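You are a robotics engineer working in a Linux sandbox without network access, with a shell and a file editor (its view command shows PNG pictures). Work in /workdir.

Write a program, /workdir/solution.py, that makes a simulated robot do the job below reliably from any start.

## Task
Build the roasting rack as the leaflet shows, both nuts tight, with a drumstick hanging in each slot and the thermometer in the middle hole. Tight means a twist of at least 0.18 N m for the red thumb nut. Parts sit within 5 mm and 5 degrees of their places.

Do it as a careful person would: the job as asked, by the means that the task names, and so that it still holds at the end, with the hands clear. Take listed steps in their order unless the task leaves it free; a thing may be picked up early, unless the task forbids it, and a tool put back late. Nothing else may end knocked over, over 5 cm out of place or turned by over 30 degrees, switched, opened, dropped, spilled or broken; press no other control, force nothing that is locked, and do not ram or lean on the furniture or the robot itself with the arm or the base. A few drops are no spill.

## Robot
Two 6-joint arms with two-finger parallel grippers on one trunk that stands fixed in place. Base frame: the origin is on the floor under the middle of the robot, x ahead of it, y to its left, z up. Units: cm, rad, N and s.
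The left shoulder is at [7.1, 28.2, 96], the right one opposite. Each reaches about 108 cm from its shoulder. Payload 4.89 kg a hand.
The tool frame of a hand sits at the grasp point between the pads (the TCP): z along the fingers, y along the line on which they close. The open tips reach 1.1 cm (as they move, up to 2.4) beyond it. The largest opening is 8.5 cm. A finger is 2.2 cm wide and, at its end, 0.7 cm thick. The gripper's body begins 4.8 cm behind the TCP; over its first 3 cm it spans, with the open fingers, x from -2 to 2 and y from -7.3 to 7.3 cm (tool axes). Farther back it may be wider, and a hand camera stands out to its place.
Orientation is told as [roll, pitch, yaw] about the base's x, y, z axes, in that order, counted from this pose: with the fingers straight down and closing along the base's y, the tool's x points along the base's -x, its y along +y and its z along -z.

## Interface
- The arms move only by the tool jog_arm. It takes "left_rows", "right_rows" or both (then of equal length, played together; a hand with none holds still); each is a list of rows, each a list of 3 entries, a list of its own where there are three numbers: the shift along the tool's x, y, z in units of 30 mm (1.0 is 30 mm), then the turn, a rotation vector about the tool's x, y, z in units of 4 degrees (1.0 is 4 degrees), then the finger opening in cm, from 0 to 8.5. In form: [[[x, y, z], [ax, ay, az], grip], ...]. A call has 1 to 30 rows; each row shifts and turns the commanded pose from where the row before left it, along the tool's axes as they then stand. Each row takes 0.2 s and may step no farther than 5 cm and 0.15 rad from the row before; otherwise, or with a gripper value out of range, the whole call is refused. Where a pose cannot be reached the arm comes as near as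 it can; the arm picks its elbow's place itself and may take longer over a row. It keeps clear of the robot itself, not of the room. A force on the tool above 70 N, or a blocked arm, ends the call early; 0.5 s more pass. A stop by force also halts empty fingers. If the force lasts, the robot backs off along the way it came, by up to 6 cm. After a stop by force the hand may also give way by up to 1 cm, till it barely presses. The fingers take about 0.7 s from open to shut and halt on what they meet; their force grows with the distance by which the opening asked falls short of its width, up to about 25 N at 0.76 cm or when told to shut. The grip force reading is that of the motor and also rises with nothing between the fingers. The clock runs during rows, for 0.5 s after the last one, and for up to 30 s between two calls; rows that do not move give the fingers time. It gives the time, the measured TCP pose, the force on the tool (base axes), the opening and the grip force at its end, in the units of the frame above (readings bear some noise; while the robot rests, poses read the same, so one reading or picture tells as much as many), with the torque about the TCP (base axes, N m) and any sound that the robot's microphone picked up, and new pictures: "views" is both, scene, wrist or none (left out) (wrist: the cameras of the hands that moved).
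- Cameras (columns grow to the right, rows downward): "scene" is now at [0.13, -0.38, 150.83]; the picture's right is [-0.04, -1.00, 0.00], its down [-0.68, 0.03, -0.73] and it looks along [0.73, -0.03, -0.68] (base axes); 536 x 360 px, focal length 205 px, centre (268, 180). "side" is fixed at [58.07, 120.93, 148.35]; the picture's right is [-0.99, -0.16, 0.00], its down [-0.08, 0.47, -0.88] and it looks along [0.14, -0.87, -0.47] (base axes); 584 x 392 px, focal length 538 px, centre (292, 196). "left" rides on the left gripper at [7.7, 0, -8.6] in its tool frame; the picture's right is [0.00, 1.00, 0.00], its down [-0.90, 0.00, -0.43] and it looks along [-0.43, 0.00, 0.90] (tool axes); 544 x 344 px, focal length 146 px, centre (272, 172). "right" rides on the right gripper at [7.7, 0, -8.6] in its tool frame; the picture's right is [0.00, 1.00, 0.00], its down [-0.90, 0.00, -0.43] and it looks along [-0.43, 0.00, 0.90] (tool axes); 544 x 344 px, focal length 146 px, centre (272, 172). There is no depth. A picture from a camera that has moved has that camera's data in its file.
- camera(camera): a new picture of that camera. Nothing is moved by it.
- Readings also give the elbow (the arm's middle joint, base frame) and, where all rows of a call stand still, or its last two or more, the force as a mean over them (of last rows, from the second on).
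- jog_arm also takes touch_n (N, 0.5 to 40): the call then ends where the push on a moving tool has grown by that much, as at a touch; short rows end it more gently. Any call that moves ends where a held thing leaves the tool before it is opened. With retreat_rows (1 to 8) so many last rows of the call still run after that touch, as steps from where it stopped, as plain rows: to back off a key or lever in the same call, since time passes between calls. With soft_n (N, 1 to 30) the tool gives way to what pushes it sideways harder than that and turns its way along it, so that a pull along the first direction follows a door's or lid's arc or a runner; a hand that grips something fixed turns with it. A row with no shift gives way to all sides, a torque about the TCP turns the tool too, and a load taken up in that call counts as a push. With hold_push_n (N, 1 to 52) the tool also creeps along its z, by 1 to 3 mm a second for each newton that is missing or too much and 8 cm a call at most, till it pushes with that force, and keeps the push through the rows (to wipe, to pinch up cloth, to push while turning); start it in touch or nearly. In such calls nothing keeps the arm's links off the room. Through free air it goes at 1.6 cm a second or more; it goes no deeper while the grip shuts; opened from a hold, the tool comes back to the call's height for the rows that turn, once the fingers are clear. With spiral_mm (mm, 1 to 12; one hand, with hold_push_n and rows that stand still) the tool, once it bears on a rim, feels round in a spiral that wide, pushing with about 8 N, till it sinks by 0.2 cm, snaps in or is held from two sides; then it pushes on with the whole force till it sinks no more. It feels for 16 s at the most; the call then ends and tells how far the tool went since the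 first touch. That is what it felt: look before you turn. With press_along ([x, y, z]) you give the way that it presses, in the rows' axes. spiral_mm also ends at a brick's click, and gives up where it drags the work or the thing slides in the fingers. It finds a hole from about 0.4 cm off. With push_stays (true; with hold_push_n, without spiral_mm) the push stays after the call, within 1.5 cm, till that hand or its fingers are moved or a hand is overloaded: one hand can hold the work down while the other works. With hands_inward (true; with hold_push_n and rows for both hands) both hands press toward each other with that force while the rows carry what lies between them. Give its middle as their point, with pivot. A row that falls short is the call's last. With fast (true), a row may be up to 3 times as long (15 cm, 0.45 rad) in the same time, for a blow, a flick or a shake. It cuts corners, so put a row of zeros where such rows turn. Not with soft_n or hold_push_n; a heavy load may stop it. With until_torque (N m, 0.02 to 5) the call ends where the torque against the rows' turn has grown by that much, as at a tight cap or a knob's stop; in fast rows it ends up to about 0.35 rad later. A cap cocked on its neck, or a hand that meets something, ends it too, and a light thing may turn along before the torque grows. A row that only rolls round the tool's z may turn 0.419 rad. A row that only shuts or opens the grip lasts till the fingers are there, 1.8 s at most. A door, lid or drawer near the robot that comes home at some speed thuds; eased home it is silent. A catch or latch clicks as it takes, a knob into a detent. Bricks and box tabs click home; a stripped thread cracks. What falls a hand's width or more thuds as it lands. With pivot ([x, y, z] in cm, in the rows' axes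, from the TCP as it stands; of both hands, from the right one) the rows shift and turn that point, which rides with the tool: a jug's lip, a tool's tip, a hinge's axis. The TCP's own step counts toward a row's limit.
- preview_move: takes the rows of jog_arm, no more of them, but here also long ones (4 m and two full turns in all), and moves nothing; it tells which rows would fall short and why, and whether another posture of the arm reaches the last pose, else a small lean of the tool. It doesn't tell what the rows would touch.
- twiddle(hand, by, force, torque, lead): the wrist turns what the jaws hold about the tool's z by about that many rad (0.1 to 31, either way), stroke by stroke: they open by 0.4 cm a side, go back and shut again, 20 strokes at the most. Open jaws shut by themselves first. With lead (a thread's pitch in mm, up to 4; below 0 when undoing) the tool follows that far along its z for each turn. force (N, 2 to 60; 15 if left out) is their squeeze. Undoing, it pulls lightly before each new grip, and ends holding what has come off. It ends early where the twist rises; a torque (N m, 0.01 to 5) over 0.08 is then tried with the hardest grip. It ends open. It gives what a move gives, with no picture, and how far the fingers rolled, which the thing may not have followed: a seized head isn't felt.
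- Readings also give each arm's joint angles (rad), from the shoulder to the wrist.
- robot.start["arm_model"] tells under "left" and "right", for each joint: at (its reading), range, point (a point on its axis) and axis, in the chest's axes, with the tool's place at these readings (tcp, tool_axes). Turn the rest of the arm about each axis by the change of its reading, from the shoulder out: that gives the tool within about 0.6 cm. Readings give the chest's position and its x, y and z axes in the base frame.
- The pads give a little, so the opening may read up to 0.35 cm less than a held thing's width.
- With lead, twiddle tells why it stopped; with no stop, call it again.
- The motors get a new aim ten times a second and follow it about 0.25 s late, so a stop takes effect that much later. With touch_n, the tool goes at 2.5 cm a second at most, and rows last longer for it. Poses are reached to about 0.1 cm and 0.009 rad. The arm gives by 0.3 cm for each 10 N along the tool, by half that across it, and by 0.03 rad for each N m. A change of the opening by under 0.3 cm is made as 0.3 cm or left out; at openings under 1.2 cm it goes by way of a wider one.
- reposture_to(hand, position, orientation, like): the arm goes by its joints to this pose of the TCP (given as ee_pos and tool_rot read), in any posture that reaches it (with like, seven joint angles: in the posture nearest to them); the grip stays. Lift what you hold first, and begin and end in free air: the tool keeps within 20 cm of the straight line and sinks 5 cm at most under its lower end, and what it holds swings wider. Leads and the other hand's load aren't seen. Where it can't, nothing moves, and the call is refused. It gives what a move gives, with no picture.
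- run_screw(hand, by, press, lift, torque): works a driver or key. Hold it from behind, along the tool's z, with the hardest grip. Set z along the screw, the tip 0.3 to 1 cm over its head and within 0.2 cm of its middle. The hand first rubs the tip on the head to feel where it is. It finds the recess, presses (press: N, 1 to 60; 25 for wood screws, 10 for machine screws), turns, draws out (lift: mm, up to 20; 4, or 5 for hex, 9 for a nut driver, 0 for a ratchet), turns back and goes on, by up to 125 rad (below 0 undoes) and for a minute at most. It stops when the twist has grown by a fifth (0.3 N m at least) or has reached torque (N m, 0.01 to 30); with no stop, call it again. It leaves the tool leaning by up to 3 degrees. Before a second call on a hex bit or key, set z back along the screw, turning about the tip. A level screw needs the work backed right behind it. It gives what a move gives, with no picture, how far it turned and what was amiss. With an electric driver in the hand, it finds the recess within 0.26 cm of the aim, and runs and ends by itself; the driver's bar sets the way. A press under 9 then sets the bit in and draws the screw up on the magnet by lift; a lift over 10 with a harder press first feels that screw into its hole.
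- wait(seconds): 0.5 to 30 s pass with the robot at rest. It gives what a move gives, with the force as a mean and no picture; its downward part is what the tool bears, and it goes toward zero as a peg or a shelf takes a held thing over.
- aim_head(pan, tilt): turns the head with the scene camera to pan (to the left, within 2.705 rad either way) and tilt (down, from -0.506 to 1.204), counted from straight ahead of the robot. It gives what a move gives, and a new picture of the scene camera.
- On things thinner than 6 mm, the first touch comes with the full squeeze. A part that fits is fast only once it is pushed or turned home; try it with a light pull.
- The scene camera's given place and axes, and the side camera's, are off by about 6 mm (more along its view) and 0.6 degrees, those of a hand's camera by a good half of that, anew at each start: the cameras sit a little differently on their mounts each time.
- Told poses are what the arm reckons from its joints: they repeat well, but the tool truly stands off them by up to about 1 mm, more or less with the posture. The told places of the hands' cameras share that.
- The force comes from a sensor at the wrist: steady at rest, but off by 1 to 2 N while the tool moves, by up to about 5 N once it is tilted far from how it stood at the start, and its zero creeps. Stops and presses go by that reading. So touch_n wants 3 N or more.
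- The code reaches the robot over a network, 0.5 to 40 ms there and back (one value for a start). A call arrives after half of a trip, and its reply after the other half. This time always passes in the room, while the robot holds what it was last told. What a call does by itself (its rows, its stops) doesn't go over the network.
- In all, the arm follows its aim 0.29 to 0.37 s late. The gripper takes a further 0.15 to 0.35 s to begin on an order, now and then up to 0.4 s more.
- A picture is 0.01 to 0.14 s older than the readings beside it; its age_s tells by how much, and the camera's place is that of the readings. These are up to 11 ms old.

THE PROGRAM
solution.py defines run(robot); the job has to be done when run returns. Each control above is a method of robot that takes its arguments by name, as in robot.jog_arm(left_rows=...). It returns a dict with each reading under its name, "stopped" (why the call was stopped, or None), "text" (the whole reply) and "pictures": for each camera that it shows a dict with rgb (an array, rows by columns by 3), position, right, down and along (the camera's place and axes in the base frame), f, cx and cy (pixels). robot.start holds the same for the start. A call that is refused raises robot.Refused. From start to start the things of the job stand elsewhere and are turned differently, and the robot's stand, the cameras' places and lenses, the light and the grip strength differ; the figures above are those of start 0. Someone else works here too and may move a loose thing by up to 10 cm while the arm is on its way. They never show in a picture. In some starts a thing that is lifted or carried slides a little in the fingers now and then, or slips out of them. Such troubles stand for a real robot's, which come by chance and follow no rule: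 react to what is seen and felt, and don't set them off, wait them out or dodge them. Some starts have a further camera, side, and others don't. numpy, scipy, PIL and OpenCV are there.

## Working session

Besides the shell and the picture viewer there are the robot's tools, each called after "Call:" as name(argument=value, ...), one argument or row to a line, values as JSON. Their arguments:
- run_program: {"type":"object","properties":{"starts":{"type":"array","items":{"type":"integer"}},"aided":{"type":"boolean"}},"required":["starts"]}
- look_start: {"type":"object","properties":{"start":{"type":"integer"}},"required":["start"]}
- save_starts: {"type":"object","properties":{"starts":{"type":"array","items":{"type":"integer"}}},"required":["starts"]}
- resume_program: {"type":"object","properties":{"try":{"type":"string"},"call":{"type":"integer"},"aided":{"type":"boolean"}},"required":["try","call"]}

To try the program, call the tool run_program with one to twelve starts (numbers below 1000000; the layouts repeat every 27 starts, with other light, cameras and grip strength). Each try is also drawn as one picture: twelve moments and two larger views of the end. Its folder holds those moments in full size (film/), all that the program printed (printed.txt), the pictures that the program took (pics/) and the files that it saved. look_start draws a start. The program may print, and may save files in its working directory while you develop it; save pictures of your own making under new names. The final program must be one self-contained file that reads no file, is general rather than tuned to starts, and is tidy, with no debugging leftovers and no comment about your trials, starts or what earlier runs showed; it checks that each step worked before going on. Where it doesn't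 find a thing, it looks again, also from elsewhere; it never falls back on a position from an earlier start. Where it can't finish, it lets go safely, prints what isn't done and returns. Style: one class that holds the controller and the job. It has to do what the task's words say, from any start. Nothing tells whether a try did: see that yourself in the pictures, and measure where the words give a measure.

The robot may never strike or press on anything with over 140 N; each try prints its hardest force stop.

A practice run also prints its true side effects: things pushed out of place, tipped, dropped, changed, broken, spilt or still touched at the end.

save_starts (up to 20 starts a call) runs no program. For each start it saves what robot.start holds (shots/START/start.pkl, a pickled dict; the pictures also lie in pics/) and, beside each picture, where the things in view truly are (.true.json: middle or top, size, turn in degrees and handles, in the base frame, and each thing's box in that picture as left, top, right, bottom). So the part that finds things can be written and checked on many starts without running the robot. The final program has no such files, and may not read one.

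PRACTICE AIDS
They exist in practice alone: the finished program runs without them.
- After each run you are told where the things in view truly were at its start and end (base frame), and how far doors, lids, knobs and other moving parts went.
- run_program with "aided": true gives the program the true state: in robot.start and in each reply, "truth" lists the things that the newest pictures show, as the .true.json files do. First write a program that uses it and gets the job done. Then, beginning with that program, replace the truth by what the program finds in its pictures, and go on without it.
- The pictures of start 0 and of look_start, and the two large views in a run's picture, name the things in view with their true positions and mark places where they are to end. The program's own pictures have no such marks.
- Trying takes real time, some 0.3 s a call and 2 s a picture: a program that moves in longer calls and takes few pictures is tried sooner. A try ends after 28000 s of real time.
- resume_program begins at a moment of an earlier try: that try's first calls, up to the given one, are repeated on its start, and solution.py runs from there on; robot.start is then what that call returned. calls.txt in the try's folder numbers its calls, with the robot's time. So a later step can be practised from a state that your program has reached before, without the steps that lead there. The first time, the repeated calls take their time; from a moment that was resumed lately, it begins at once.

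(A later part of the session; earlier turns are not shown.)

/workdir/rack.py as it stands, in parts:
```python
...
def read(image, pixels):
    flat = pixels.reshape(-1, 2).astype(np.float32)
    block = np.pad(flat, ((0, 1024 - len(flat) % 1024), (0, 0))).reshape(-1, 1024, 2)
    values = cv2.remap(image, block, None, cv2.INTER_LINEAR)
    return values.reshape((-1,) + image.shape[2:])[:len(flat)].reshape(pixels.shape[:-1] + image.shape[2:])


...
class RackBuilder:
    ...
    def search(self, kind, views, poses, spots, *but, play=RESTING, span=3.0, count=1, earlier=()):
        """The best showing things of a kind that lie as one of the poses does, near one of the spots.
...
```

View /workdir/runs/040_start181/film.png

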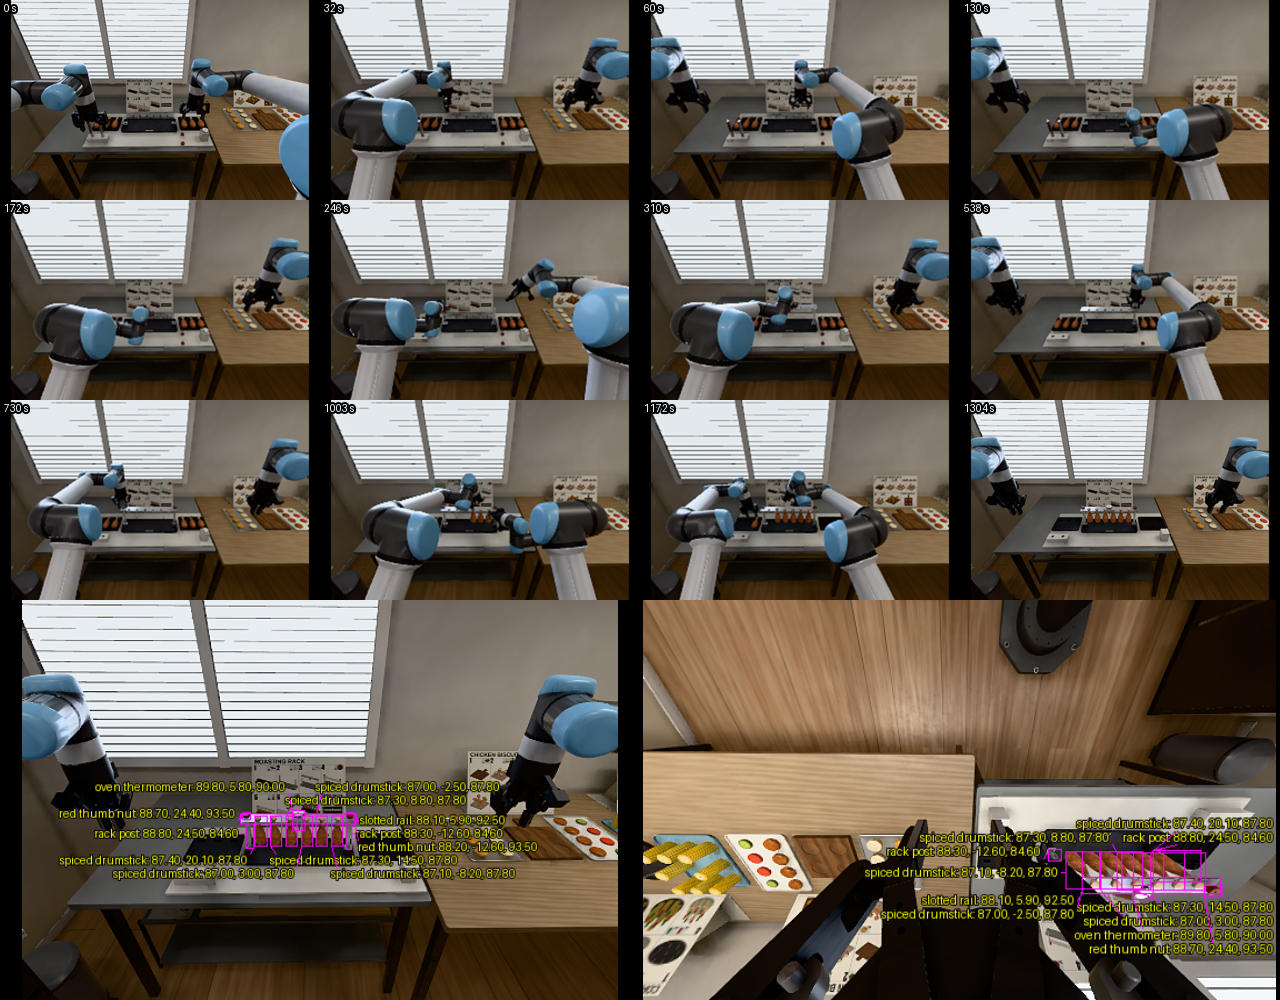

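```bash
cd /workdir; cat > tools/drift.py <<'EOF'
import re,sys,glob,numpy as np
for f in sorted(sum([glob.glob(f'runs/{r}_*/dev.txt') for r in sys.argv[1:]],[])):
    L=open(f).read().split('\n'); touch=None; tw=[]; ln=None
    for i,l in enumerate(L):
        m=re.search(r'M\d+ nut \d sup .* lean ([\d.]+)/',l)
        if m: ln=float(m[1])
        if 'start_thread' in l:
            for k in L[i:i+6]:
                m=re.search(r'short .* p \[([^\]]*)\]',k)
                if m: touch=np.array(eval(m[1])); break
            tw=[]
        m=re.search(r'twiddle \[([^\]]*)\]',l)
        if m: tw.append(np.array(eval(m[1]))-touch)
        m=re.search(r'-> p \[([^\]]*)\]',l)
        if m and tw:
            tw.append(np.array(eval(m[1]))-touch)
            print(f[5:17],'lean',ln,touch[:2],' '.join(str(np.round(t[:2],2)) for t in tw)); tw=[]
EOF
python tools/drift.py 040 038 034
```

```text
034_start136 lean 0.3 [ 89.23 -17.49] [ 0.1  -0.06] [0.16 0.06] [ 0.05 -0.04] [0.12 0.04]
034_start136 lean 0.8 [89.09 19.74] [-0.18 -0.04] [-0.25 -0.01] [-0.15 -0.02] [-0.16 -0.04]
034_start138 lean 0.1 [ 84.32 -12.65] [-0.07 -0.02] [ 0.02 -0.03] [ 0.03 -0.04] [0.01 0.01]
034_start138 lean 0.1 [84.39 24.73] [ 0.   -0.05] [-0.04 -0.07] [-0.07 -0.08] [-0.08 -0.04]
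034_start143 lean 0.7 [ 89.27 -22.58] [-0.12  0.13] [-0.01  0.04] [-0.08  0.03] [-0.08 -0.01]
034_start143 lean 0.5 [88.95 14.72] [0.57 0.02] [ 0.41 -0.06] [ 0.63 -0.14] [0.28 0.04]
034_start144 lean 0.3 [ 84.37 -12.56] [-0.15 -0.13] [-0.11 -0.05] [-0.09 -0.07] [-0.1  -0.08]
034_start144 lean 0.4 [84.26 24.74] [ 0.   -0.08] [ 0.01 -0.13] [ 0.13 -0.19] [ 0.15 -0.17]
034_start145 lean 0.7 [ 84.24 -22.53] [0.07 0.05] [0.2  0.09] [-0.12 -0.03] [-0.11 -0.04]
034_start145 lean 0.3 [84.29 14.63] [0.05 0.13] [ 0.13 -0.07] [-0.04 -0.01] [-0.04 -0.02]
034_start146 lean 0.6 [ 84.15 -22.41] [-0.15 -0.15] [-0.14 -0.1 ] [-0.17 -0.08] [-0.27 -0.07]
034_start156 lean 3.0 [ 89.24 -12.61] [-0.27  0.13] [-0.4   0.24] [-0.46  0.04] [-0.42  0.06]
034_start156 lean 0.2 [88.89 24.43] [0.19 0.13] [0.25 0.25] [0.27 0.23] [0.28 0.22]
034_start157 lean 0.3 [84.2  -7.73] [0.1  0.24] [0.14 0.38] [0.   0.21] [-0.02  0.19]
034_start157 lean 1.1 [83.84 29.59] [ 0.54 -0.05] [0.46 0.03] [ 0.53 -0.06] [ 0.49 -0.05]
038_start145 lean 0.3 [ 84.21 -22.62] [0.12 0.04] [ 0.07 -0.02] [ 0.06 -0.03] [ 0.02 -0.03]
038_start145 lean 0.2 [83.82 14.69] [ 0.2 -0.1] [ 0.21 -0.17] [ 0.24 -0.07] [ 0.26 -0.06]
038_start146 lean 0.4 [ 84.3 -22.5] [-0.11 -0.07] [-0.13  0.09] [-0.06 -0.01] [-0.07 -0.01]
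038_start146 lean 0.1 [83.95 14.63] [ 0.15 -0.01] [0.22 0.03] [0.24 0.02] [0.24 0.02]
038_start162 lean 0.7 [ 84.32 -17.71] [-0.26 -0.1 ] [-0.22  0.04] [-0.23  0.08] [-0.23  0.09]
038_start162 lean 0.2 [84.24 19.66] [-0.24 -0.14] [-0.13 -0.07] [-0.05 -0.11] [-0.1  -0.08]
038_start164 lean 0.6 [ 84.07 -17.65] [0.   0.11] [0.14 0.09] [0.11 0.01] [ 0.14 -0.01]
038_start164 lean 0.1 [84.13 19.65] [ 0.11 -0.05] [ 0.14 -0.02] [ 0.1  -0.15] [ 0.12 -0.13]
038_start166 lean 0.2 [84.33 -7.54] [-0.15 -0.08] [-0.08 -0.11] [-0.08 -0.04] [-0.12 -0.04]
038_start166 lean 0.2 [83.97 29.76] [ 0.28 -0.08] [ 0.11 -0.03] [ 0.15 -0.07] [ 0.15 -0.05]
038_start168 lean 0.0 [84.18 -7.69] [0.12 0.  ] [0.07 0.05] [0.09 0.04] [0.05 0.06]
038_start168 lean 0.5 [83.94 29.7 ] [-0.09 -0.07] [ 0.04 -0.05] [ 0.07 -0.11] [ 0.08 -0.1 ]
038_start175 lean 0.2 [ 83.96 -17.72] [0.21 0.11] [0.29 0.22] [0.28 0.12] [0.19 0.13]
038_start175 lean 0.3 [84.14 19.54] [0.18 0.04] [0.05 0.19] [0.01 0.18] [0.02 0.16]
038_start177 lean 0.1 [ 84.21 -12.63] [0.11 0.16] [0.08 0.15] [0.03 0.04] [-0.01  0.04]
038_start177 lean 0.2 [84.22 24.66] [-0.05  0.03] [-0.01  0.04] [-0.02  0.04] [0.02 0.04]
040_start115 lean 0.1 [ 84.22 -22.59] [ 0.03 -0.09] [ 0.05 -0.01] [ 0.06 -0.01] [ 0.07 -0.03]
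040_start115 lean 0.4 [84.03 14.77] [ 0.   -0.18] [ 0.  -0.2] [ 0.02 -0.17] [ 0.01 -0.17]
040_start145 lean 0.8 [ 84.19 -22.69] [ 0.21 -0.01] [ 0.19 -0.11] [ 0.28 -0.14] [ 0.26 -0.12]
040_start145 lean 0.2 [84.08 14.73] [ 0.01 -0.09] [ 0.06 -0.18] [-0.02 -0.1 ] [ 0.  -0.1]
040_start179 lean 0.4 [ 84.19 -12.66] [-0.27  0.1 ] [-0.15 -0.09] [-0.1   0.04] [-0.1   0.03]
040_start179 lean 0.3 [83.94 24.58] [ 0.07 -0.11] [0.02 0.07] [ 0.12 -0.02] [ 0.11 -0.02]
040_start181 lean 3.2 [ 88.92 -12.64] [-0.5  -0.18] [-0.82  0.08] [-0.91  0.02] [-0.94  0.03]
040_start181 lean 0.2 [88.78 24.4 ] [-0.13  0.01] [-0.14  0.13] [ 0.04 -0.08] [ 0.05 -0.1 ]
040_start185 lean 0.2 [ 84.2  -17.65] [ 0.18 -0.05] [ 0.18 -0.17] [ 0.24 -0.04] [ 0.22 -0.06]
040_start185 lean 0.3 [83.88 19.73] [ 0.03 -0.07] [0.01 0.02] [ 0.12 -0.13] [ 0.08 -0.15]
040_start186 lean 0.5 [ 83.89 -17.5 ] [ 0.05 -0.04] [ 0.32 -0.3 ] [ 0.27 -0.09] [ 0.27 -0.11]
040_start186 lean 0.0 [83.8  19.88] [ 0.24 -0.15] [ 0.07 -0.3 ] [ 0.07 -0.24] [ 0.06 -0.24]
040_start187 lean 0.3 [ 89.11 -22.48] [0.02 0.02] [ 0.07 -0.08] [ 0.16 -0.04] [ 0.14 -0.02]
040_start187 lean 1.4 [88.7 14.8] [-0.22 -0.05] [-0.29  0.03] [-0.27  0.  ] [-0.28 -0.04]
040_start188 lean 4.6 [89.08 -7.79] [-0.31  0.14] [-0.69  0.04] [-0.65  0.06] [-0.72  0.05]
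040_start188 lean 0.7 [88.92 29.42] [0.03 0.03] [0.03 0.04] [0.04 0.04] [0.02 0.05]
```

View /workdir/start0/pics/000_side.png

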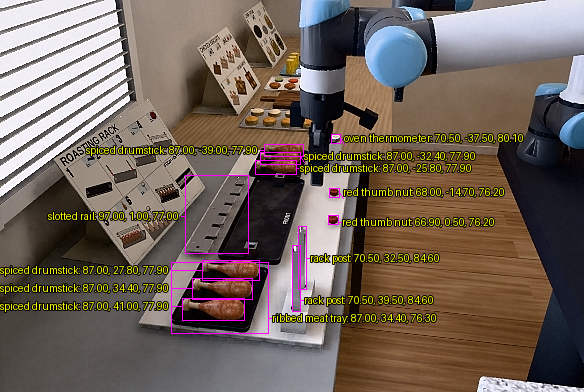

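```bash
cd /workdir; cat src/a_geometry.py src/b_shapes.py
```

```text
"""Builds the roasting rack: posts, rail, nuts, drumsticks and thermometer.

Parts are found by fitting their outlines to the hand cameras' pictures. One hand carries
a part while the other watches, so that the part and its seat are measured together.
"""
import contextlib
import itertools
from types import SimpleNamespace as Record

import cv2
import numpy as np
from numpy.linalg import inv, norm
from scipy.sparse.csgraph import dijkstra
from scipy.spatial.transform import Rotation

X, Y, Z = np.eye(3)
DOWNWARD = np.diag([-1.0, 1.0, -1.0])
GREY = np.array([0.33, 0.34, 0.33])
RED = np.array([1.0, -0.5, -0.5])


def unit(vector):
    return vector / np.maximum(norm(vector, axis=-1, keepdims=True), 1e-9)


def turn(axis, degrees):
    return Rotation.from_rotvec(np.radians(degrees) * unit(np.asarray(axis, float))).as_matrix()


def frame(origin=(0, 0, 0), axes=np.eye(3)):
    pose = np.eye(4)
    pose[:3, :3], pose[:3, 3] = axes, origin
    return pose


def at(pose, points=(0, 0, 0)):
    return np.asarray(points, float) @ pose[:3, :3].T + pose[:3, 3]


def shifted(pose, shift):
    return frame(pose[:3, 3] + shift, pose[:3, :3])


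def twist(vector):
    return frame(vector[:3], Rotation.from_rotvec(vector[3:]).as_matrix())


def grid(*spans):
    """All points of a grid; each span is (from, to, step) or one value."""
    lines = [np.arange(s[0], s[1] + 1e-6, s[2]) if np.ndim(s) else [float(s)] for s in spans]
    return np.stack(np.meshgrid(*lines, indexing="ij"), -1).reshape(-1, len(spans))


def aim(tilt=0.0, heading=0.0, spin=0.0):
    """Tool axes: fingers down, spun about the vertical, then tilted toward the heading."""
    return turn(Z, heading) @ turn(Y, -tilt) @ turn(Z, spin) @ DOWNWARD


def swing(start, end):
    """The shortest turn from one pose to another, as a rotation vector in the first one's axes."""
    return Rotation.from_matrix(start[:3, :3].T @ end[:3, :3]).as_rotvec()


def between(start, end, step, angle, windings=0):
    """Poses on the straight way from start to end, with whole extra turns about the tool's z."""
    shift, rotation = at(end) - at(start), swing(start, end)
    whole = norm(rotation + 2 * np.pi * windings * Z) + abs(windings) * norm(rotation[:2])
    count = int(np.ceil(max(norm(shift) / step, whole / angle, 1)))
    share = np.arange(1, count + 1)[:, None] / count
    poses = np.tile(np.eye(4), (count, 1, 1))
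    poses[:, :3, 3] = at(start) + share * shift
    turns = Rotation.from_rotvec(share * rotation) * Rotation.from_rotvec(share * 2 * np.pi * windings * Z)
    poses[:, :3, :3] = start[:3, :3] @ turns.as_matrix()
    return poses


def lean(pose):
    """The angle between a pose's z and the vertical, in degrees."""
    return np.degrees(np.arccos(np.clip(pose[2, 2], -1, 1)))


def levelled(pose):
    return frame(at(pose), turn(Z, np.degrees(np.arctan2(-pose[0, 1], pose[1, 1]))))


# Solids are rounded boxes, one to a row: middle, axes, half sizes, radius.

def box(middle, half=(0, 0, 0), radius=0.0):
    return np.r_[middle, np.eye(3).ravel(), half, radius][None]


def placed(solids, pose):
    axes = pose[:3, :3] @ solids[:, 3:12].reshape(-1, 3, 3)
    return np.column_stack([at(pose, solids[:, :3]), axes.reshape(-1, 9), solids[:, 12:]])


def as_solids(balls):
    return np.column_stack([balls[:, :3], np.tile(box((0, 0, 0))[0, 3:15], (len(balls), 1)), balls[:, 3]])


def as_balls(solids):
    balls = []
    for solid in solids:
        inner = max(solid[12:15].min(), 0.5)
        lines = [np.linspace(-h, h, int(np.ceil(2 * h / 1.3)) + 1) for h in np.maximum(solid[12:15] - inner, 0)]
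        points = np.array(list(itertools.product(*lines))) @ solid[3:12].reshape(3, 3).T + solid[:3]
        balls.append(np.column_stack([points, np.full(len(points), solid[15] + inner * solid[12:15].all())]))
    return np.vstack(balls)


def in_solids(points, solids):
    axes = solids[:, 3:12].reshape(-1, 3, 3)
    local = (points @ axes.transpose(1, 0, 2).reshape(3, -1)).reshape(points.shape[:-1] + (-1, 3))
    return local - np.einsum("mi,mij->mj", solids[:, :3], axes)


def clearance(balls, solids):
    """The least distance from a set of balls (middle, radius) to the solids."""
    beyond = np.abs(in_solids(balls[..., :3], solids)) - solids[:, 12:15]
    distance = norm(np.maximum(beyond, 0), axis=-1) + np.minimum(beyond.max(-1), 0) - solids[:, 15]
    return (distance.min(-1) - balls[..., 3]).min(-1)


def hidden(eye, points, solids):
    """Which points the solids hide from the eye."""
    start = in_solids(eye, solids)
    way = in_solids(points + 0.45 * unit(eye - points), solids) - start + 1e-9
    half = solids[:, 12:15] + 0.85 * solids[:, 15:]
    first, second = (-half - start) / way, (half - start) / way
    enter, leave = np.minimum(first, second).max(-1), np.maximum(first, second).min(-1)
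    return ((enter < leave) & (enter < 1) & (enter > 0)).any(-1)


# The robot's build.

SIDE = {"left": 1, "right": -1}
OTHER = {"left": "right", "right": "left"}
UPPER_ARM, FOREARM, WRIST_OFFSET, WRIST_LINK, HAND_LENGTH = 42.5, 39.2, 13.4, 10.0, 24.2
ROLL_LIMIT = 2.94
CAMERA = frame((7.7, 0, -8.6), turn(Y, -25.5) @ turn(Z, 90))


def finger_reach(gap):
    """How far the finger tips stand beyond the TCP."""
    return 2.4 - 1.3 * (gap / 8.5) ** 2.5


def hand_balls(gap):
    inner, tip = gap / 2, finger_reach(gap)
    finger = [(x, inner + 0.35, tip - back, 0.36) for x in (-0.75, 0, 0.75) for back in (0.36, 1.1, 1.9, 2.7, 3.4)]
    finger += [(0, inner + 0.8, tip - back, 0.5) for back in (1.4, 2.3, 3.2)]
    finger += [(0, inner + 2.5, tip - 5.0, 0.9), (0, 4.3 + 0.5 * inner, tip - 6.8, 0.9),
               (0, 5.4 + 0.2 * inner, -7.0, 1.0), (0, 4.0, -8.2, 1.3), (0, 1.5, -6.9, 2.0)]
    finger += [(x, y, z, 0.9) for x in (-1.05, 1.05)
               for y, z in ((inner + 0.9, tip - 4.4), (0.6 * inner + 1.1, tip - 6.2))]
    body = [(0, 0, -z, 4.3) for z in (12, 15, 18, 21, 24, 27)]
    body += [(-4.6, 0, -9.5, 2.3), (8.2, 0, -9.7, 2.1), (5.3, 0, -11.3, 1.2)]
    return np.vstack([finger, np.multiply(finger, (1, -1, 1, 1)), body])


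def posture(hand, poses):
    """For each pose of the tool: the reach to spare, the wrist's roll and balls round the arm."""
    base = np.array([6.0, 42.0 * SIDE[hand], 96.0])
    along = poses[:, :3, 2]
    wrist = poses[:, :3, 3] - HAND_LENGTH * along - base
    bearing = np.arctan2(wrist[:, 1], wrist[:, 0]) + SIDE[hand] * np.arcsin(
        WRIST_OFFSET / np.maximum(norm(wrist[:, :2], axis=1), WRIST_OFFSET))
    ahead = np.stack([np.cos(bearing), np.sin(bearing), 0 * bearing], 1)
    left = np.cross(Z, ahead)
    link = unit(np.cross(along, left))
    hub = wrist - WRIST_LINK * link
    end = hub - left * np.sum(hub * left, 1, keepdims=True)
    span = norm(end, axis=1)
    bend = np.arccos(np.clip((span ** 2 + UPPER_ARM ** 2 - FOREARM ** 2) / (2 * span * UPPER_ARM), -1, 1))
    rise = (np.arctan2(end[:, 2], np.sum(end * ahead, 1)) + bend)[:, None]
    elbow = UPPER_ARM * (np.cos(rise) * ahead + np.sin(rise) * Z)
    inward = -SIDE[hand] * left
    chain = [(wrist, 5.0), ((wrist + hub) / 2, 5.0), (hub, 5.5), ((hub + end) / 2, 5.5), (end, 7.2),
             (end - 3 * inward, 5.5), (elbow, 7.0), (elbow + 13.8 * inward, 7.0)]
    chain += [(end + k * (elbow - end) / 6, 5.0) for k in range(1, 6)]
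    balls = np.stack([np.column_stack([base + p, np.full(len(p), r)]) for p, r in chain], 1)
    spare = np.where(np.abs(np.sum(along * left, 1)) < 0.93, UPPER_ARM + FOREARM - span, -1)
    roll = np.arctan2(np.sum(link * poses[:, :3, 1], 1), -np.sum(link * poses[:, :3, 0], 1))
    return spare, roll, balls


def carried(balls, poses):
    middles = balls[:, :3] @ poses[:, :3, :3].transpose(0, 2, 1) + poses[:, None, :3, 3]
    return np.concatenate([middles, np.broadcast_to(balls[:, 3:], middles.shape[:2] + (1,))], -1)


def sighting(target, axes, distance, right=0.0, up=8.0):
    """The pose of the tool whose camera sees the target from this far, so many degrees off centre."""
    seen = unit(np.array([np.tan(np.radians(right)), -np.tan(np.radians(up)), 1]))
    return frame(target - axes @ at(CAMERA, distance * seen), axes)


# An outline is an array with a row for each sample of an edge: its place, its direction,
# the way outward, and a tint. The tint is the colour in which the inside exceeds the
# outside; zero accepts any contrast.

def samples(points, along, outward, tint=(0, 0, 0)):
    return np.hstack([np.broadcast_to(np.asarray(a, float), np.shape(points))
                      for a in (points, along, outward, tint)]).reshape(-1, 12)


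def line(a, b, outward, step, tint=(0, 0, 0)):
    a, b = np.asarray(a, float), np.asarray(b, float)
    count = max(1, int(round(norm(b - a) / step)))
    share = (np.arange(count)[:, None] + 1.0) / (count + 1.0)
    return samples(a + share * (b - a), unit(b - a), outward, tint)


def circle(centre, radius, count, tint=(0, 0, 0)):
    angle = 2 * np.pi * (np.arange(count) + 0.5) / count
    outward = np.stack([np.cos(angle), np.sin(angle), 0 * angle], 1)
    return samples(centre + radius * outward, np.cross(Z, outward), outward, tint)


def rectangle(half_x, half_y, centre=(0, 0)):
    return np.array([(-1, -1), (1, -1), (1, 1), (-1, 1)]) * (half_x, half_y) + centre


def face(corners, height, step, tint=(0, 0, 0)):
    ring = np.column_stack([corners, np.full(len(corners), height)])
    return np.vstack([line(a, b, unit(np.cross(b - a, Z)), step, tint)
                      for a, b in zip(ring, np.roll(ring, -1, 0))])


def against_background(eye, rim, way):
    """What belongs to the silhouette of an upper (way 1) or lower (way -1) rim."""
    side_seen = np.sum((eye - rim[:, :3]) * rim[:, 6:9], 1) > 0
    rim[:, 8] = way
    return rim[side_seen != (way * (eye[2] - rim[:, 2]) > 0)]


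def prism(eye, corners, low, high, step, upright_step, tint=(0, 0, 0)):
    """The silhouette of an upright prism; its corners run anticlockwise."""
    edges = [against_background(eye, face(corners, z, step, tint), way) for z, way in ((high, 1), (low, -1))]
    ring = np.column_stack([corners, np.zeros(len(corners))])
    normals = unit(np.cross(np.roll(ring, -1, 0) - ring, Z))
    seen = np.sum((eye - ring) * normals, 1) > 0
    for k in np.flatnonzero(seen != np.roll(seen, 1)):
        edges.append(line(ring[k] + low * Z, ring[k] + high * Z, normals[k] + normals[k - 1], upright_step, tint))
    return np.vstack(edges)


def cylinder(eye, radius, low, high, step, tint=(0, 0, 0)):
    """The silhouette of an upright cylinder."""
    count = max(10, int(6.3 * radius / step))
    edges = [against_background(eye, circle(z * Z, radius, count, tint), way) for z, way in ((high, 1), (low, -1))]
    distance = np.hypot(eye[0], eye[1])
    if distance > 1.2 * radius:
        for side in (-1, 1):
            outward = turn(Z, side * np.degrees(np.arccos(radius / distance))) @ unit(eye * (1, 1, 0))
            edges.append(line(radius * outward + low * Z, radius * outward + high * Z, outward, step, tint))
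    return np.vstack(edges)


def beside(eye, outline, radius, height):
    """The samples that show beside a level disc."""
    way = eye - outline[:, :3]
    return outline[norm(outline[:, :2] + way[:, :2] * (height - outline[:, 2:3]) / way[:, 2:], axis=1) > radius]


def lathe(eye, profile, step, tint=(0, 0, 0)):
    """The silhouette of a smooth body of revolution; the profile lists (height, radius)."""
    profile = np.asarray(profile, float)
    length = np.r_[0, np.cumsum(norm(np.diff(profile, axis=0), axis=1))]
    where = np.linspace(0, length[-1], int(length[-1] / 0.05))
    height, radius = (cv2.GaussianBlur(np.interp(where, length, c)[:, None], (1, 0), 0, sigmaY=3,
                                       borderType=cv2.BORDER_REPLICATE)[:, 0] for c in profile.T)
    out, up = unit(np.stack([np.gradient(height), -np.gradient(radius)], 1)).T
    cosine = (out * radius - up * (eye[2] - height)) / (out * np.hypot(eye[0], eye[1]) + 1e-9)
    edges, grazing = [np.zeros((0, 12))], np.abs(cosine) < 1
    for side in (-1, 1):
        angle = np.arctan2(eye[1], eye[0]) + side * np.arccos(cosine[grazing])
        radial = np.stack([np.cos(angle), np.sin(angle), 0 * angle], 1)
        points = radial * radius[grazing, None] + height[grazing, None] * Z
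        normals = radial * out[grazing, None] + up[grazing, None] * Z
        run = np.cumsum(norm(np.diff(points, axis=0, prepend=points[:1]), axis=1))
        keep = np.unique(run // step, return_index=True)[1]
        edges.append(samples(points, unit(np.cross(normals, eye - points)), normals, tint)[keep])
    return np.vstack(edges)
```

```bash
cd /workdir; cat src/c_parts.py src/d_vision.py
```

```text
# The parts of the kit, in cm. Each outline is given in the part's own axes, with x away
# from the side marked FRONT and z up as the part stands in the finished rack.

BOARD, BOARD_THICKNESS = (18.5, 44.0), 1.4
POST_HOLES = np.array([(-12.5, 31.5, 0.4), (-12.5, 38.5, 0.4)])      # the board's stands for the parts
PROBE_REST, RAIL_REST = np.array([-12.5, -38.5, 7.5]), np.array([14.1, 0, 1.8])
TRAY = (7.8, 10.0, 1.5)
POST_SPAN = 18.62                   # from the rack's middle to a socket
SOCKET_DEPTH = 3.2
BOARD_LEVEL = -3.6                  # the pan's origin lies between the tops of its sockets
POST_SHOULDER, POST_LENGTH = 16.5, 17.6
RAIL_THICKNESS, STUD = 0.4, 0.7     # the stud stands out of the rail by that much
RAIL_LEVEL = POST_SHOULDER + RAIL_THICKNESS - SOCKET_DEPTH
RAIL_FRONT, RAIL_BACK, RAIL_END = -2.97, 2.73, 20.2
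SLOTS = (-14.1, -8.46, -2.82, 2.82, 8.46, 14.1)
SLOT_END = -0.5
PROBE_HOLE = np.array([1.62, 0.0, 0.0])
NUT_RADIUS, NUT_HEIGHT, NUT_BORE = 1.27, 1.6, 0.28
COLLAR_RADIUS, COLLAR_HEIGHT = 0.78, 0.48
DIAL_RADIUS, DIAL_HEIGHT, PROBE_LENGTH = 2.1, 1.3, 6.8
MEAT = ((-6.33, 0), (-6.24, 0.8), (-5.73, 1.58), (-5, 1.94), (-4, 2.09), (-2.7, 2.09), (-1.5, 2.0),
        (-0.5, 1.75), (0.5, 1.39), (1.5, 1.0), (2.8, 0.64))
BONE = ((3.0, 0.62), (4.7, 0.62))
KNUCKLE = ((4.9, 0.8), (5.02, 1.08), (5.25, 1.22), (5.6, 1.23), (6.0, 0.97), (6.3, 0.45), (6.37, 0))


def socket_outline(eye, y=0.0):
    return face(rectangle(1.46, 1.46, (0, y)), 0, 0.25, GREY)


def sockets_outline(eye):
    return np.vstack([socket_outline(eye, y) for y in (-POST_SPAN, POST_SPAN)])


def pan_outline(eye):
    walls = prism(eye, rectangle(7.45, 20.9, (0.3, 0)), BOARD_LEVEL, -1.9, 1.5, 9, -GREY)
    return np.vstack([walls[(np.abs(walls[:, 0]) < 6) | (np.abs(walls[:, 1]) < 19)], sockets_outline(eye)[::3]])


def board_outline(eye):
    return face(rectangle(*BOARD), 0, 2.5, GREY)


def tray_outline(eye):
    return prism(eye, rectangle(*TRAY[:2]), 0, TRAY[2], 1.2, 9, -GREY)


def post_outline(eye):
    """The origin is the middle of the foot."""
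    stud = cylinder(eye, 0.27, POST_SHOULDER + 0.2, POST_LENGTH, 0.25)
    return np.vstack([prism(eye, rectangle(0.7, 0.7), 0, POST_SHOULDER, 0.22, 0.7),
                      stud[stud[:, 2] > POST_SHOULDER + 0.3]])


def shaft_outline(eye):
    """The two sides of a short length of post."""
    edges = prism(eye, rectangle(0.7, 0.7), -0.3, 0.3, 9, 0.2)
    return edges[np.abs(edges[:, 5]) > 0.9]


def rail_outline(eye):
    """The origin is on the top face, midway between the holes for the studs."""
    corners = [(RAIL_FRONT, -RAIL_END), (RAIL_BACK, -RAIL_END), (RAIL_BACK, RAIL_END), (RAIL_FRONT, RAIL_END)]
    for y in SLOTS[::-1]:
        corners += [(RAIL_FRONT, y + 1.1), (RAIL_FRONT + 0.6, y + 0.7), (SLOT_END, y + 0.7),
                    (SLOT_END, y - 0.7), (RAIL_FRONT + 0.6, y - 0.7), (RAIL_FRONT, y - 1.1)]
    rim = face(np.array(corners), 0, 0.5)
    rim = rim[(np.abs(rim[:, 4]) < 0.9) | (np.arange(len(rim)) % 2 == 0)]
    walls = rim[np.sum((eye - rim[:, :3]) * rim[:, 6:9], 1) > 0]
    walls[:, 2] = -RAIL_THICKNESS
    holes = [circle(y * Y, 0.4, 12) for y in (-POST_SPAN, POST_SPAN)] + [circle(PROBE_HOLE, 0.35, 10)]
    return np.vstack([rim, walls] + holes)


def nut_outline(eye):
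    """The origin is the middle of the underside."""
    disc = cylinder(eye, NUT_RADIUS, COLLAR_HEIGHT, NUT_HEIGHT, 0.3, RED)
    collar = cylinder(eye, COLLAR_RADIUS, 0, COLLAR_HEIGHT, 0.3, RED)
    outlines = [beside(eye, disc, COLLAR_RADIUS, 0), beside(eye, collar, NUT_RADIUS, COLLAR_HEIGHT)]
    if abs(unit(eye)[2]) > 0.5:
        outlines.append(circle(Z * NUT_HEIGHT * (eye[2] > 0), NUT_BORE, 8, -GREY))
    return np.vstack(outlines)


def nut_faces(eye, rays):
    """A number for the face of the nut that each ray meets first; 0 where it misses."""
    points = eye + rays[..., None, :] * (norm(eye) + np.arange(-2.4, 2.4, 0.04))[:, None]
    ring = np.digitize(norm(points[..., :2], axis=-1), (NUT_BORE, COLLAR_RADIUS, NUT_RADIUS))
    cell = 4 * ring + np.digitize(points[..., 2], (0, COLLAR_HEIGHT, NUT_HEIGHT))
    first = np.isin(cell, (5, 6, 10)).argmax(-1)[..., None]
    into, out_of = (np.take_along_axis(cell, first - k, -1)[..., 0] for k in (0, 1))
    return np.where(first[..., 0] > 0, 16 * into + out_of, 0)


def drumstick_outline(eye):
    return np.vstack([lathe(eye, MEAT, 0.4, RED), lathe(eye, BONE, 0.4), lathe(eye, KNUCKLE, 0.3)])


def dial_outline(eye):
    """The origin is the middle of the dial's underside."""
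    body = cylinder(eye, DIAL_RADIUS, 0, DIAL_HEIGHT, 0.35)
    if eye[2] < DIAL_HEIGHT:
        return body
    return np.vstack([body[body[:, 2] < DIAL_HEIGHT], circle(DIAL_HEIGHT * Z, DIAL_RADIUS, 36)])


def thermometer_outline(eye):
    probe = cylinder(eye, 0.2, -PROBE_LENGTH, 0, 0.25)
    return np.vstack([dial_outline(eye), probe if eye[2] < 0 else beside(eye, probe, DIAL_RADIUS, 0)])


def dish(x, half_x, half_y, floor, height):
    walls = [box((x + s * (half_x - 0.3), 0, floor + height / 2), (0.3, half_y, height / 2)) for s in (-1, 1)]
    walls += [box((x, s * (half_y - 0.3), floor + height / 2), (half_x, 0.3, height / 2)) for s in (-1, 1)]
    return np.vstack(walls + [box((x, 0, floor), (half_x, half_y, 0.3))])


OUTLINES = {"pan": pan_outline, "socket": socket_outline, "board": board_outline, "tray": tray_outline,
            "post": post_outline, "rail": rail_outline, "nut": nut_outline, "drumstick": drumstick_outline,
            "thermometer": thermometer_outline}
SOLIDS = {
    "pan": dish(0.3, 7.5, 21, BOARD_LEVEL, 1.7),
    "socket": box((0, 0, -1.8), (1.45, 1.45, 1.75)),
    "board": np.vstack([box((0, 0, -2), BOARD + (2,)), box((0, 0, -BOARD_THICKNESS - 20), (90, 150, 20)),
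                        box((BOARD[0] + 13, 0, 10), (8, 24, 15))]),          # with the table and the leaflet
    "stands": np.vstack([box(POST_HOLES.mean(0) + 1.9 * Z, (2.6, 6.8, 2.3)),
                         box(PROBE_REST - 3.8 * Z, (2.5, 2.5, 3.7)),
                         *(box(RAIL_REST + (0, y, -1.1), (3, 0.6, 0.6)) for y in (-10.5, 10.5))]),
    "tray": dish(0, TRAY[0], TRAY[1], 0, TRAY[2]),
    "post": np.vstack([box((0, 0, 8.25), (0.7, 0.7, 8.25)), box((0, 0, 17), (0, 0, 0.35), 0.27)]),
    "rail": box((-0.12, 0, -0.2), (2.85, RAIL_END, 0.2)),
    "nut": box((0, 0, 0.8), (0.5, 0.5, 0.1), 0.7),
    "drumstick": np.vstack([box((0, 0, -3), (0, 0, 1.2), 2.1), box((0, 0, 0), radius=1.6),
                            box((0, 0, 3), (0, 0, 2), 0.7), box((0, 0, 5.5), radius=1.0)]),
    "thermometer": np.vstack([box((0, 0, 0.65), (1.3, 1.3, 0.05), 0.65), box((0, 0, -3.4), (0, 0, 3.2), 0.2)]),
}


GLOW = 0.5                          # pixels by which a whole outline may seem too wide or too narrow


def project(view, points):
    local = (points - view.pose[:3, 3]) @ view.pose[:3, :3]
    depth = np.maximum(local[..., 2], 0.1)
    return view.centre + view.f * local[..., :2] / depth[..., None], depth


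def read(image, pixels):
    flat = pixels.reshape(-1, 2).astype(np.float32)
    block = np.pad(flat, ((0, 1024 - len(flat) % 1024), (0, 0))).reshape(-1, 1024, 2)
    values = cv2.remap(image, block, None, cv2.INTER_LINEAR)
    return values.reshape((-1,) + image.shape[2:])[:len(flat)].reshape(pixels.shape[:-1] + image.shape[2:])


def draw(view, shape, pose, blockers=None):
    """The outline of a part as one view has it: places, pixels, outward normals, tints."""
    outline = shape(at(inv(pose), at(view.pose)))
    if blockers is not None:
        outline = outline[~hidden(at(view.pose), at(pose, outline[:, :3]), np.vstack([blockers, view.other_arm]))]
    points = at(pose, outline[:, :3])
    pixels = project(view, points)[0]
    along, outward = (project(view, points + 0.01 * outline[:, k:k + 3] @ pose[:3, :3].T)[0] - pixels
                      for k in (3, 6))
    normals = unit(along[:, ::-1] * (1, -1))
    normals *= np.where(np.sum(normals * outward, 1) < 0, -1, 1)[:, None]
    return points, pixels, normals, outline[:, 9:]


def coloured(view, pixels, hue):
    """Which pixels are in this range of hue (0 is red, 1 yellow), and which show the room at all."""
    colour, free = read(view.rgb, pixels), read(view.free, pixels) > 0.9
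    red, green, blue = np.moveaxis(colour, -1, 0)
    yellow = (green - blue) / np.maximum(red - blue, 0.01)
    return free & (colour @ RED > 0.2 * (red + 0.05)) & (hue[0] < yellow) & (yellow < hue[1]), free


def filling(views, part, hue=(-0.5, 0.4)):
    """The share of a red part's outline that has its colour just inside, and not just outside."""
    agreeing, count = 0, 0
    for view in views:
        _, pixels, normals, tint = draw(view, part.shape, part.pose, part.blockers)
        inside, _ = coloured(view, pixels - 1.5 * normals, hue)
        outside, free = coloured(view, pixels + 1.2 * normals, hue)
        free &= tint[:, 0] > 0
        agreeing, count = agreeing + np.sum(free & inside & ~outside), count + free.sum()
    return agreeing / max(count, 1)


def shading(views, pose):
    """The share of the light and dark within a nut's outline that its faces account for."""
    shares = []
    for view in views:
        centre, depth = project(view, at(pose, NUT_HEIGHT / 2 * Z))
        span = np.linspace(-2.4, 2.4, 41) * view.f / depth
        pixels, camera = centre + np.dstack(np.meshgrid(span, span)), inv(pose) @ view.pose
        rays = unit(np.dstack([(pixels - view.centre) / view.f, np.ones(pixels.shape[:2])])) @ camera[:3, :3].T
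        faces = nut_faces(at(camera), rays)
        inner = cv2.erode((faces > 0) * read(view.free, pixels), np.ones((5, 5))) > 0.9
        if inner.sum() > 30:
            faces, light = faces[inner], np.log(read(view.rgb, pixels).sum(-1) + 0.1)[inner]
            means = np.bincount(faces, light) / np.maximum(np.bincount(faces), 1)
            shares.append(means[faces].var() / (light.var() + 1e-9))
    return np.mean(shares or [0])


def contrast(slope, tint):
    """The strength of an edge, from the colour's slope along its outward normal."""
    signed = np.maximum(-np.sum(slope * tint, -1), 0)
    return np.where(tint.any(-1), signed, np.sqrt(np.mean(slope ** 2, -1)))


def rate(views, shape, pose, shifts=np.zeros((1, 3)), blur=1.0, blockers=None):
    """How well the outline shows (0 to 1) with the part at each of these shifts."""
    total, count, everything = np.zeros(len(shifts)), np.zeros(len(shifts)), 0
    for view in views:
        if blur not in view.slopes:
            soft = cv2.GaussianBlur(view.rgb, (0, 0), blur)
            view.slopes[blur] = [cv2.Scharr(soft, -1, *d) * (blur / 32) for d in ((1, 0), (0, 1))]
        points, _, normals, tint = draw(view, shape, pose, blockers)
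        if not len(points):
            continue
        everything += len(points)
        nx, ny = normals[:, :1].astype(np.float32), normals[:, 1:].astype(np.float32)
        for first in range(0, len(shifts), 500):
            batch = slice(first, first + 500)
            pixels = project(view, points + shifts[batch, None])[0]
            gx, gy = (read(s, pixels) for s in view.slopes[blur])
            across = contrast(gx * nx + gy * ny, tint.astype(np.float32))
            edge = np.maximum(across - 2.5 * np.sqrt(np.mean((gx * ny - gy * nx) ** 2, -1)) - 0.001, 0)
            free = read(view.free, pixels)
            total[batch] += np.sum(free * edge / (edge + 0.008), 1)
            count[batch] += np.sum(free, 1)
    return total / np.maximum(count, 0.4 * everything + 1)


def edge_offsets(view, pixels, normals, tint, width):
    """For each sample, how far along its normal the likeliest edge lies, and its weight."""
    steps = np.arange(-2 * width - 1.5, 2 * width + 1.6, 0.5)
    spots = pixels[:, None] + steps[:, None] * normals[:, None]
    along = normals[:, None, ::-1] * (1, -1)
    colour = sum(read(view.rgb, spots + k * along) for k in (-1, 0, 1)) / 3
    strength = contrast(colour[:, 2:] - colour[:, :-2], tint[:, None])
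    before, here, after = strength[:, :-2], strength[:, 1:-1], strength[:, 2:]
    bend = np.minimum(before + after - 2 * here, -1e-9)
    place = steps[2:-2] + np.clip(0.25 * (before - after) / bend, -0.25, 0.25)
    firm = np.maximum(here - 0.008, 0)
    weight = ((here >= before) & (here > after)) * firm / (firm + 0.04) * np.exp(-0.5 * (place / width) ** 2)
    best = np.arange(len(pixels)), weight.argmax(1)
    return place[best], weight[best]


def fit(parts, views, widths=(3, 2, 2, 1.4, 1, 1, 0.7, 0.7), mount=None):
    """Moves each part (shape, pose, play) till its outline lies on the edges in the views.

    Play is how far the pose may be off along and about the axes of the part's hinge, in cm
    and degrees. Given a mount's play, the place of the views' camera is fitted as well, and
    its correction returned. Each part gets a support (0 to 1) that tells how well it shows.
    """
    plays = np.ravel([p.play for p in parts] + [np.zeros(6) if mount is None else mount])
    scale = np.maximum(plays, 1e-5) * np.tile([1, 1, 1] + [np.pi / 180] * 3, len(parts) + 1)
    starts, cameras = [p.pose for p in parts], [v.pose for v in views]
    state = np.zeros(len(scale))
    for width in widths:
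        normal, pull = np.diag(scale ** -2), -state / scale ** 2
        for k, part in enumerate(parts):
            found, wanted = 0.0, 0
            for view in views:
                points, pixels, normals, tint = draw(view, part.shape, part.pose, part.blockers)
                depth = project(view, points)[1]
                usable = (read(view.free, pixels) > 0.9) & (depth > 2)
                if usable.sum() < 3:
                    continue
                points, pixels, normals, tint, depth = (a[usable] for a in (points, pixels, normals, tint, depth))
                offset, weight = edge_offsets(view, pixels, normals, tint, width)
                found, wanted = found + weight.sum(), wanted + len(weight)
                lever = np.column_stack([view.f * normals, -np.sum(normals * (pixels - view.centre), 1)])
                slope = lever / depth[:, None] @ view.pose[:3, :3].T
                rows = np.zeros((len(points), len(scale)))
                for column, pose, sign in ((6 * k, part.pose @ part.hinge, 1), (6 * len(parts), view.pose, -1)):
                    rows[:, column:column + 3] = sign * slope @ pose[:3, :3]
                    rows[:, column + 3:column + 6] = sign * np.cross(points - at(pose), slope) @ pose[:3, :3]
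                weight = weight / (1 + weight.sum() / 20) / (0.4 * max(width, 1)) ** 2
                weighted = weight[:, None] * (rows - weight @ rows / (weight.sum() + GLOW ** -2))
                normal += weighted.T @ rows
                pull += weighted.T @ offset
            part.support = found / max(wanted, 12)
        state += np.linalg.solve(normal, pull)
        for k, part in enumerate(parts):
            part.pose = starts[k] @ part.hinge @ twist(state[6 * k:6 * k + 6]) @ inv(part.hinge)
        for view, camera in zip(views, cameras):
            view.pose = camera @ twist(state[-6:])
    return twist(state[-6:])


def mask_fingers(view, tool, gap):
    inner, tip = gap / 2 - 0.1, finger_reach(gap) + 0.1
    finger = np.array([(1.1, inner, tip), (1.1, inner + 1, tip), (1.1, inner + 1.5, tip - 0.8),
                       (1.1, inner + 1.6, tip - 3.5), (1.1, inner + 3.3, tip - 4.1), (1.1, inner + 3.7, tip - 5),
                       (1.1, 7.7, -7.5), (1.1, 0, -7.5), (1.1, 0, -4.8), (1.1, 0.6 * inner - 0.2, -4.8),
                       (-1.1, inner, tip - 4), (-1.1, inner, tip)])
    for side in (-1, 1):
        corners = project(view, at(tool, finger * (1, side, 1)))[0]
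        cv2.fillPoly(view.free, [np.round(corners).astype(np.int32)], 0)
```

```bash
cd /workdir; cat src/e_handling.py; cat tools/build.py
```

```text
def grasp(point, tilt, spin=0, depth=0.0, side=0.0):
    """The tool's pose in a part's axes, with the point so deep and so far aside between the pads."""
    return frame(point, aim(tilt, 0, spin)) @ frame((-side * np.cos(np.radians(spin)), 0, -depth))


def lying(middle, height, pitch=0, step=15):
    """Poses of a part on its side, with the given point of its axis at this height."""
    return [frame(height * Z, turn(Z, a) @ turn(Y, 90 - pitch)) @ frame(-middle * Z) for a in range(0, 360, step)]


# How far a pose may be off before a look, along and about its axes.

FIXED = (0, 0, 0, 0, 0, 0)
LEVEL = (1, 1, 0, 0, 0, 2)
RESTING = (1, 1, 0.03, 0.3, 0.3, 5)
TURNED = (1, 1, 1, 0.3, 0.3, 12)
LOOSE = (1.5, 1.5, 1.5, 12, 12, 12)
STANDING = (0.04, 0.1, 0.02, 0.3, 0.3, 1)
LET_GO = (0.4, 0.4, 0.4, 3, 3, 2)
BUILT = {"socket": (0.3, 0.3, 0.03, 0, 0, 0), "post": (0.12, 0.12, 0, 0.4, 0.4, 0.5),
         "rail": (0.1, 0.1, 0.05, 0.1, 0.3, 0.3)}
MOUNT = (0.4, 0.4, 0.6, 0.4, 0.4, 0.4)

SEEN = 0.25                         # the least support of a thing that is there
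MARGIN, ARM_MARGIN = 2.5, 6.0       # kept on the way, to things and between the arms
PARK = {hand: frame((55, 45 * side, 115), aim()) for hand, side in SIDE.items()}
SOFT_GRIP, LEAST_GRIP = 4.03, 3.94  # the openings between which a drumstick is held without harm
ASKEW = 0.2                         # the slope of the jaws that meets a lying drumstick at its widest
TIGHT = 0.28                        # N m, with some to spare over what the nuts need

# How each kind of part is handled:
#   width, opening, release   its width in the jaws, and their opening to take it and to let it go
#   lift, repeat, middle      the lift that frees it, the angle by which it repeats about its z, its middle
#   in_hand                   its play between the pads, in the tool's axes
#   seen, seen_held           its least support where it lies, and in the hand
#   stands, hue               where the board holds it, or else the colour to seek it by
#   grasps, relays            those that serve to fit it, the best first, and those that only serve to move it
#   stowed, fallen, rests     its poses over the board: in the kit, after a fall, and when put aside

KINDS = {
    "post": Record(
        width=1.4, opening=3.8, release=3.0, lift=7.0, repeat=90, middle=8.8 * Z,
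        in_hand=(0.5, 0.1, 0.5, 0.4, 3, 0.4), seen=SEEN, seen_held=SEEN / 2, stands=POST_HOLES, hue=None,
        grasps=[grasp(10.2 * Z, 55)] + [grasp(9.5 * Z, 55, spin, 2.5) for spin in (0, 180)],
        relays=[grasp(z * Z, tilt, 0, 2.1) for z in (2, 5.5, 11, 14.5) for tilt in (70, 110)],
        stowed=[frame()], fallen=lying(8.8, 1.0, step=10), rests=lying(8.8, 0.7, step=90)),
    "rail": Record(
        width=4.24, opening=4.8, release=4.8, lift=3.0, repeat=360, middle=0 * Z,
        in_hand=(0.5, 0.1, 0.5, 0.4, 4, 0.4), seen=SEEN, seen_held=SEEN / 2, stands=[RAIL_REST], hue=None,
        grasps=[grasp((-3.05, y, 1.25), 40, 180) for y in (0, -5.64, 5.64)],
        relays=[], stowed=[frame()], fallen=[frame(2.5 * Z, turn(Z, a)) for a in range(-30, 31, 3)], rests=[]),
    "nut": Record(
        width=2.55, opening=4.4, release=3.8, lift=3.0, repeat=15, middle=0.8 * Z,
        in_hand=(0.2, 0.1, 0.3, 0.4, 1.2, 0.4), seen=0.18, seen_held=0.22, stands=None, hue=(-0.25, 0.25),
        grasps=[grasp(2.65 * Z, 0)],
        relays=[grasp(0.8 * Z, tilt, spin, 2.1, 0.35 * np.sign(90 - tilt))
                for tilt in (25, 45, 135, 155) for spin in (0, 180)] + [grasp(-0.9 * Z, 180)],
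        stowed=[frame()] + lying(0.8, 1.3, step=30),
        fallen=[frame(NUT_HEIGHT * Z, turn(Y, 180))] + lying(0.8, 1.15, 35, step=30),
        rests=[frame(), frame(NUT_HEIGHT * Z, turn(Y, 180))] + lying(0.8, NUT_RADIUS, step=90)),
    "drumstick": Record(
        width=4.2, opening=5.5, release=4.8, lift=4.0, repeat=6, middle=-1.5 * Z,
        in_hand=(0.5, 0.1, 0.5, 0.4, 5, 0.4), seen=SEEN, seen_held=SEEN / 2, stands=None, hue=(0.13, 0.5),
        grasps=[grasp(-2.3 * Z, tilt, 0, 0.9) for tilt in (70, 76, 82)],
        relays=[grasp(-2.3 * Z, tilt, spin, 0.9) for tilt in (95, 115) for spin in (0, 180)],
        stowed=lying(0, 2.5, step=180), fallen=lying(-3, 2.4, -7), rests=lying(-3, 2.15, step=90)),
    "thermometer": Record(
        width=4.16, opening=6.0, release=5.0, lift=8.0, repeat=15, middle=0.65 * Z,
        in_hand=(0.5, 0.1, 0.5, 0.4, 3, 0.4), seen=SEEN, seen_held=SEEN / 2, stands=[PROBE_REST], hue=None,
        grasps=[grasp(0.2 * Z, 35, 0, 2.2, 1.0)],
        relays=[grasp(0.65 * Z, 125, spin, 2.2) for spin in (0, 180)],
        stowed=[frame()], fallen=[frame(DIAL_HEIGHT * Z, turn(Y, 180))] + lying(0, 2.1, 16),
        rests=lying(0, 2.1, 16, step=90)),
}
KIT = (("rail", 1), ("post", 2), ("thermometer", 1), ("drumstick", 6), ("nut", 2))


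def thing(name, kind, pose):
    return Record(name=name, kind=kind, pose=pose, shape=OUTLINES.get(kind), play=FIXED, hinge=frame(),
                  blockers=None, support=0.0, grip=None, seated=False, lost=False, tried=[])


def middle_of(part):
    return at(part.pose, KINDS[part.kind].middle if part.kind in KINDS else 0 * Z)


def fitted(kind, pose, views, play, blockers):
    """A thing of this kind, fitted to the views from this pose on."""
    item = thing(kind, kind, pose)
    item.play, item.blockers, item.hinge = play, blockers, inv(pose) @ frame(middle_of(item))
    fit([item], views)
    return item


def nearest(views, point):
    return sorted(views, key=lambda view: norm(at(view.pose) - point))[:6]


def has_colour(part, views, solids, share):
    """Whether at least this share of what shows round the middle of a part's body is of its colour."""
    points = at(part.pose, SOLIDS[part.kind][0, :3]) + 0.5 * np.vstack([np.eye(3), -np.eye(3)])
    votes = [coloured(view, project(view, points)[0], KINDS[part.kind].hue) & ~hidden(at(view.pose), points, solids)
             for view in nearest(views, points[0])]
    tinted, free = np.sum(votes, (0, 2))
    return tinted > share * free


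def is_plausible(part, views, solids):
    """Whether a part could be where it seems: clear of other things, and of its own colour."""
    if clearance(np.r_[middle_of(part), 0][None], solids) < 0.3:
        return False
    sunk_in = clearance(as_balls(placed(SOLIDS[part.kind], part.pose)), solids) < -0.7
    if sunk_in and lean(part.pose) > 30 and len(views) > 1:
        return False
    return not KINDS[part.kind].hue or has_colour(part, views, solids, 0.4)


def toppled_from(pose, spot):
    """A lying post's ends look much alike; its foot is the one nearer to where it stood."""
    reverse = pose @ frame(POST_SHOULDER * Z, turn(Y, 180))
    return min(pose, reverse, key=lambda pose: norm((at(pose) - spot)[:2]))


def variants(kind, poses):
    """All poses that look the same as these, by the part's symmetry."""
    spins = [frame(axes=turn(Z, a)) for a in range(0, 360, KINDS[kind].repeat)]
    return np.array([pose @ spin for pose in poses for spin in spins])


def matched(part, pose):
    """That variant of the pose which is nearest to the part's own."""
    return min(variants(part.kind, [pose]), key=lambda variant: apart(variant, part.pose))


def apart(a, b):
    """A measure of the way between two poses, in cm."""
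    return norm(at(a) - at(b)) + 12 * norm(swing(a, b))


def backed(pose, distance):
    return pose @ frame(-distance * Z)


def straight(hand, start, end, step, angle=0.12):
    """The straight way for this hand, turning the long way round where the wrist's stop demands it."""
    poses = between(start, end, step, angle)
    rolls = posture(hand, np.concatenate([start[None], poses]))[1]
    windings = int(round((rolls[-1] - np.unwrap(rolls)[-1]) / (2 * np.pi)))
    return between(start, end, step, angle, windings) if windings else poses
"build.py [dev|final] [extra dev file]: concatenates src into solution.py"
import glob,sys
src=''.join(open(f).read() for f in sorted(glob.glob('/workdir/src/[a-z]_*.py')))
open('/workdir/rack.py','w').write(src)
mode=sys.argv[1] if len(sys.argv)>1 else 'dev'
if mode=='dev':
    src+='\n\n'+open('/workdir/tools/devtail.py').read()
    for f in sys.argv[2:]: src+='\n\n'+open(f).read()
open('/workdir/solution.py','w').write(src)
print(mode,len(src.splitlines()),'lines')
```

```bash
cd /workdir; python tools/build.py final; python -c "import ast;ast.parse(open('solution.py').read())"; grep -n "truth\|open(\|pickle\|DEV" solution.py; cp solution.py backup/final_041.py; df -h /workdir | tail -1
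```

```text
final 1627 lines
/dev/vda        252G  3.4G   78G   5% /
```

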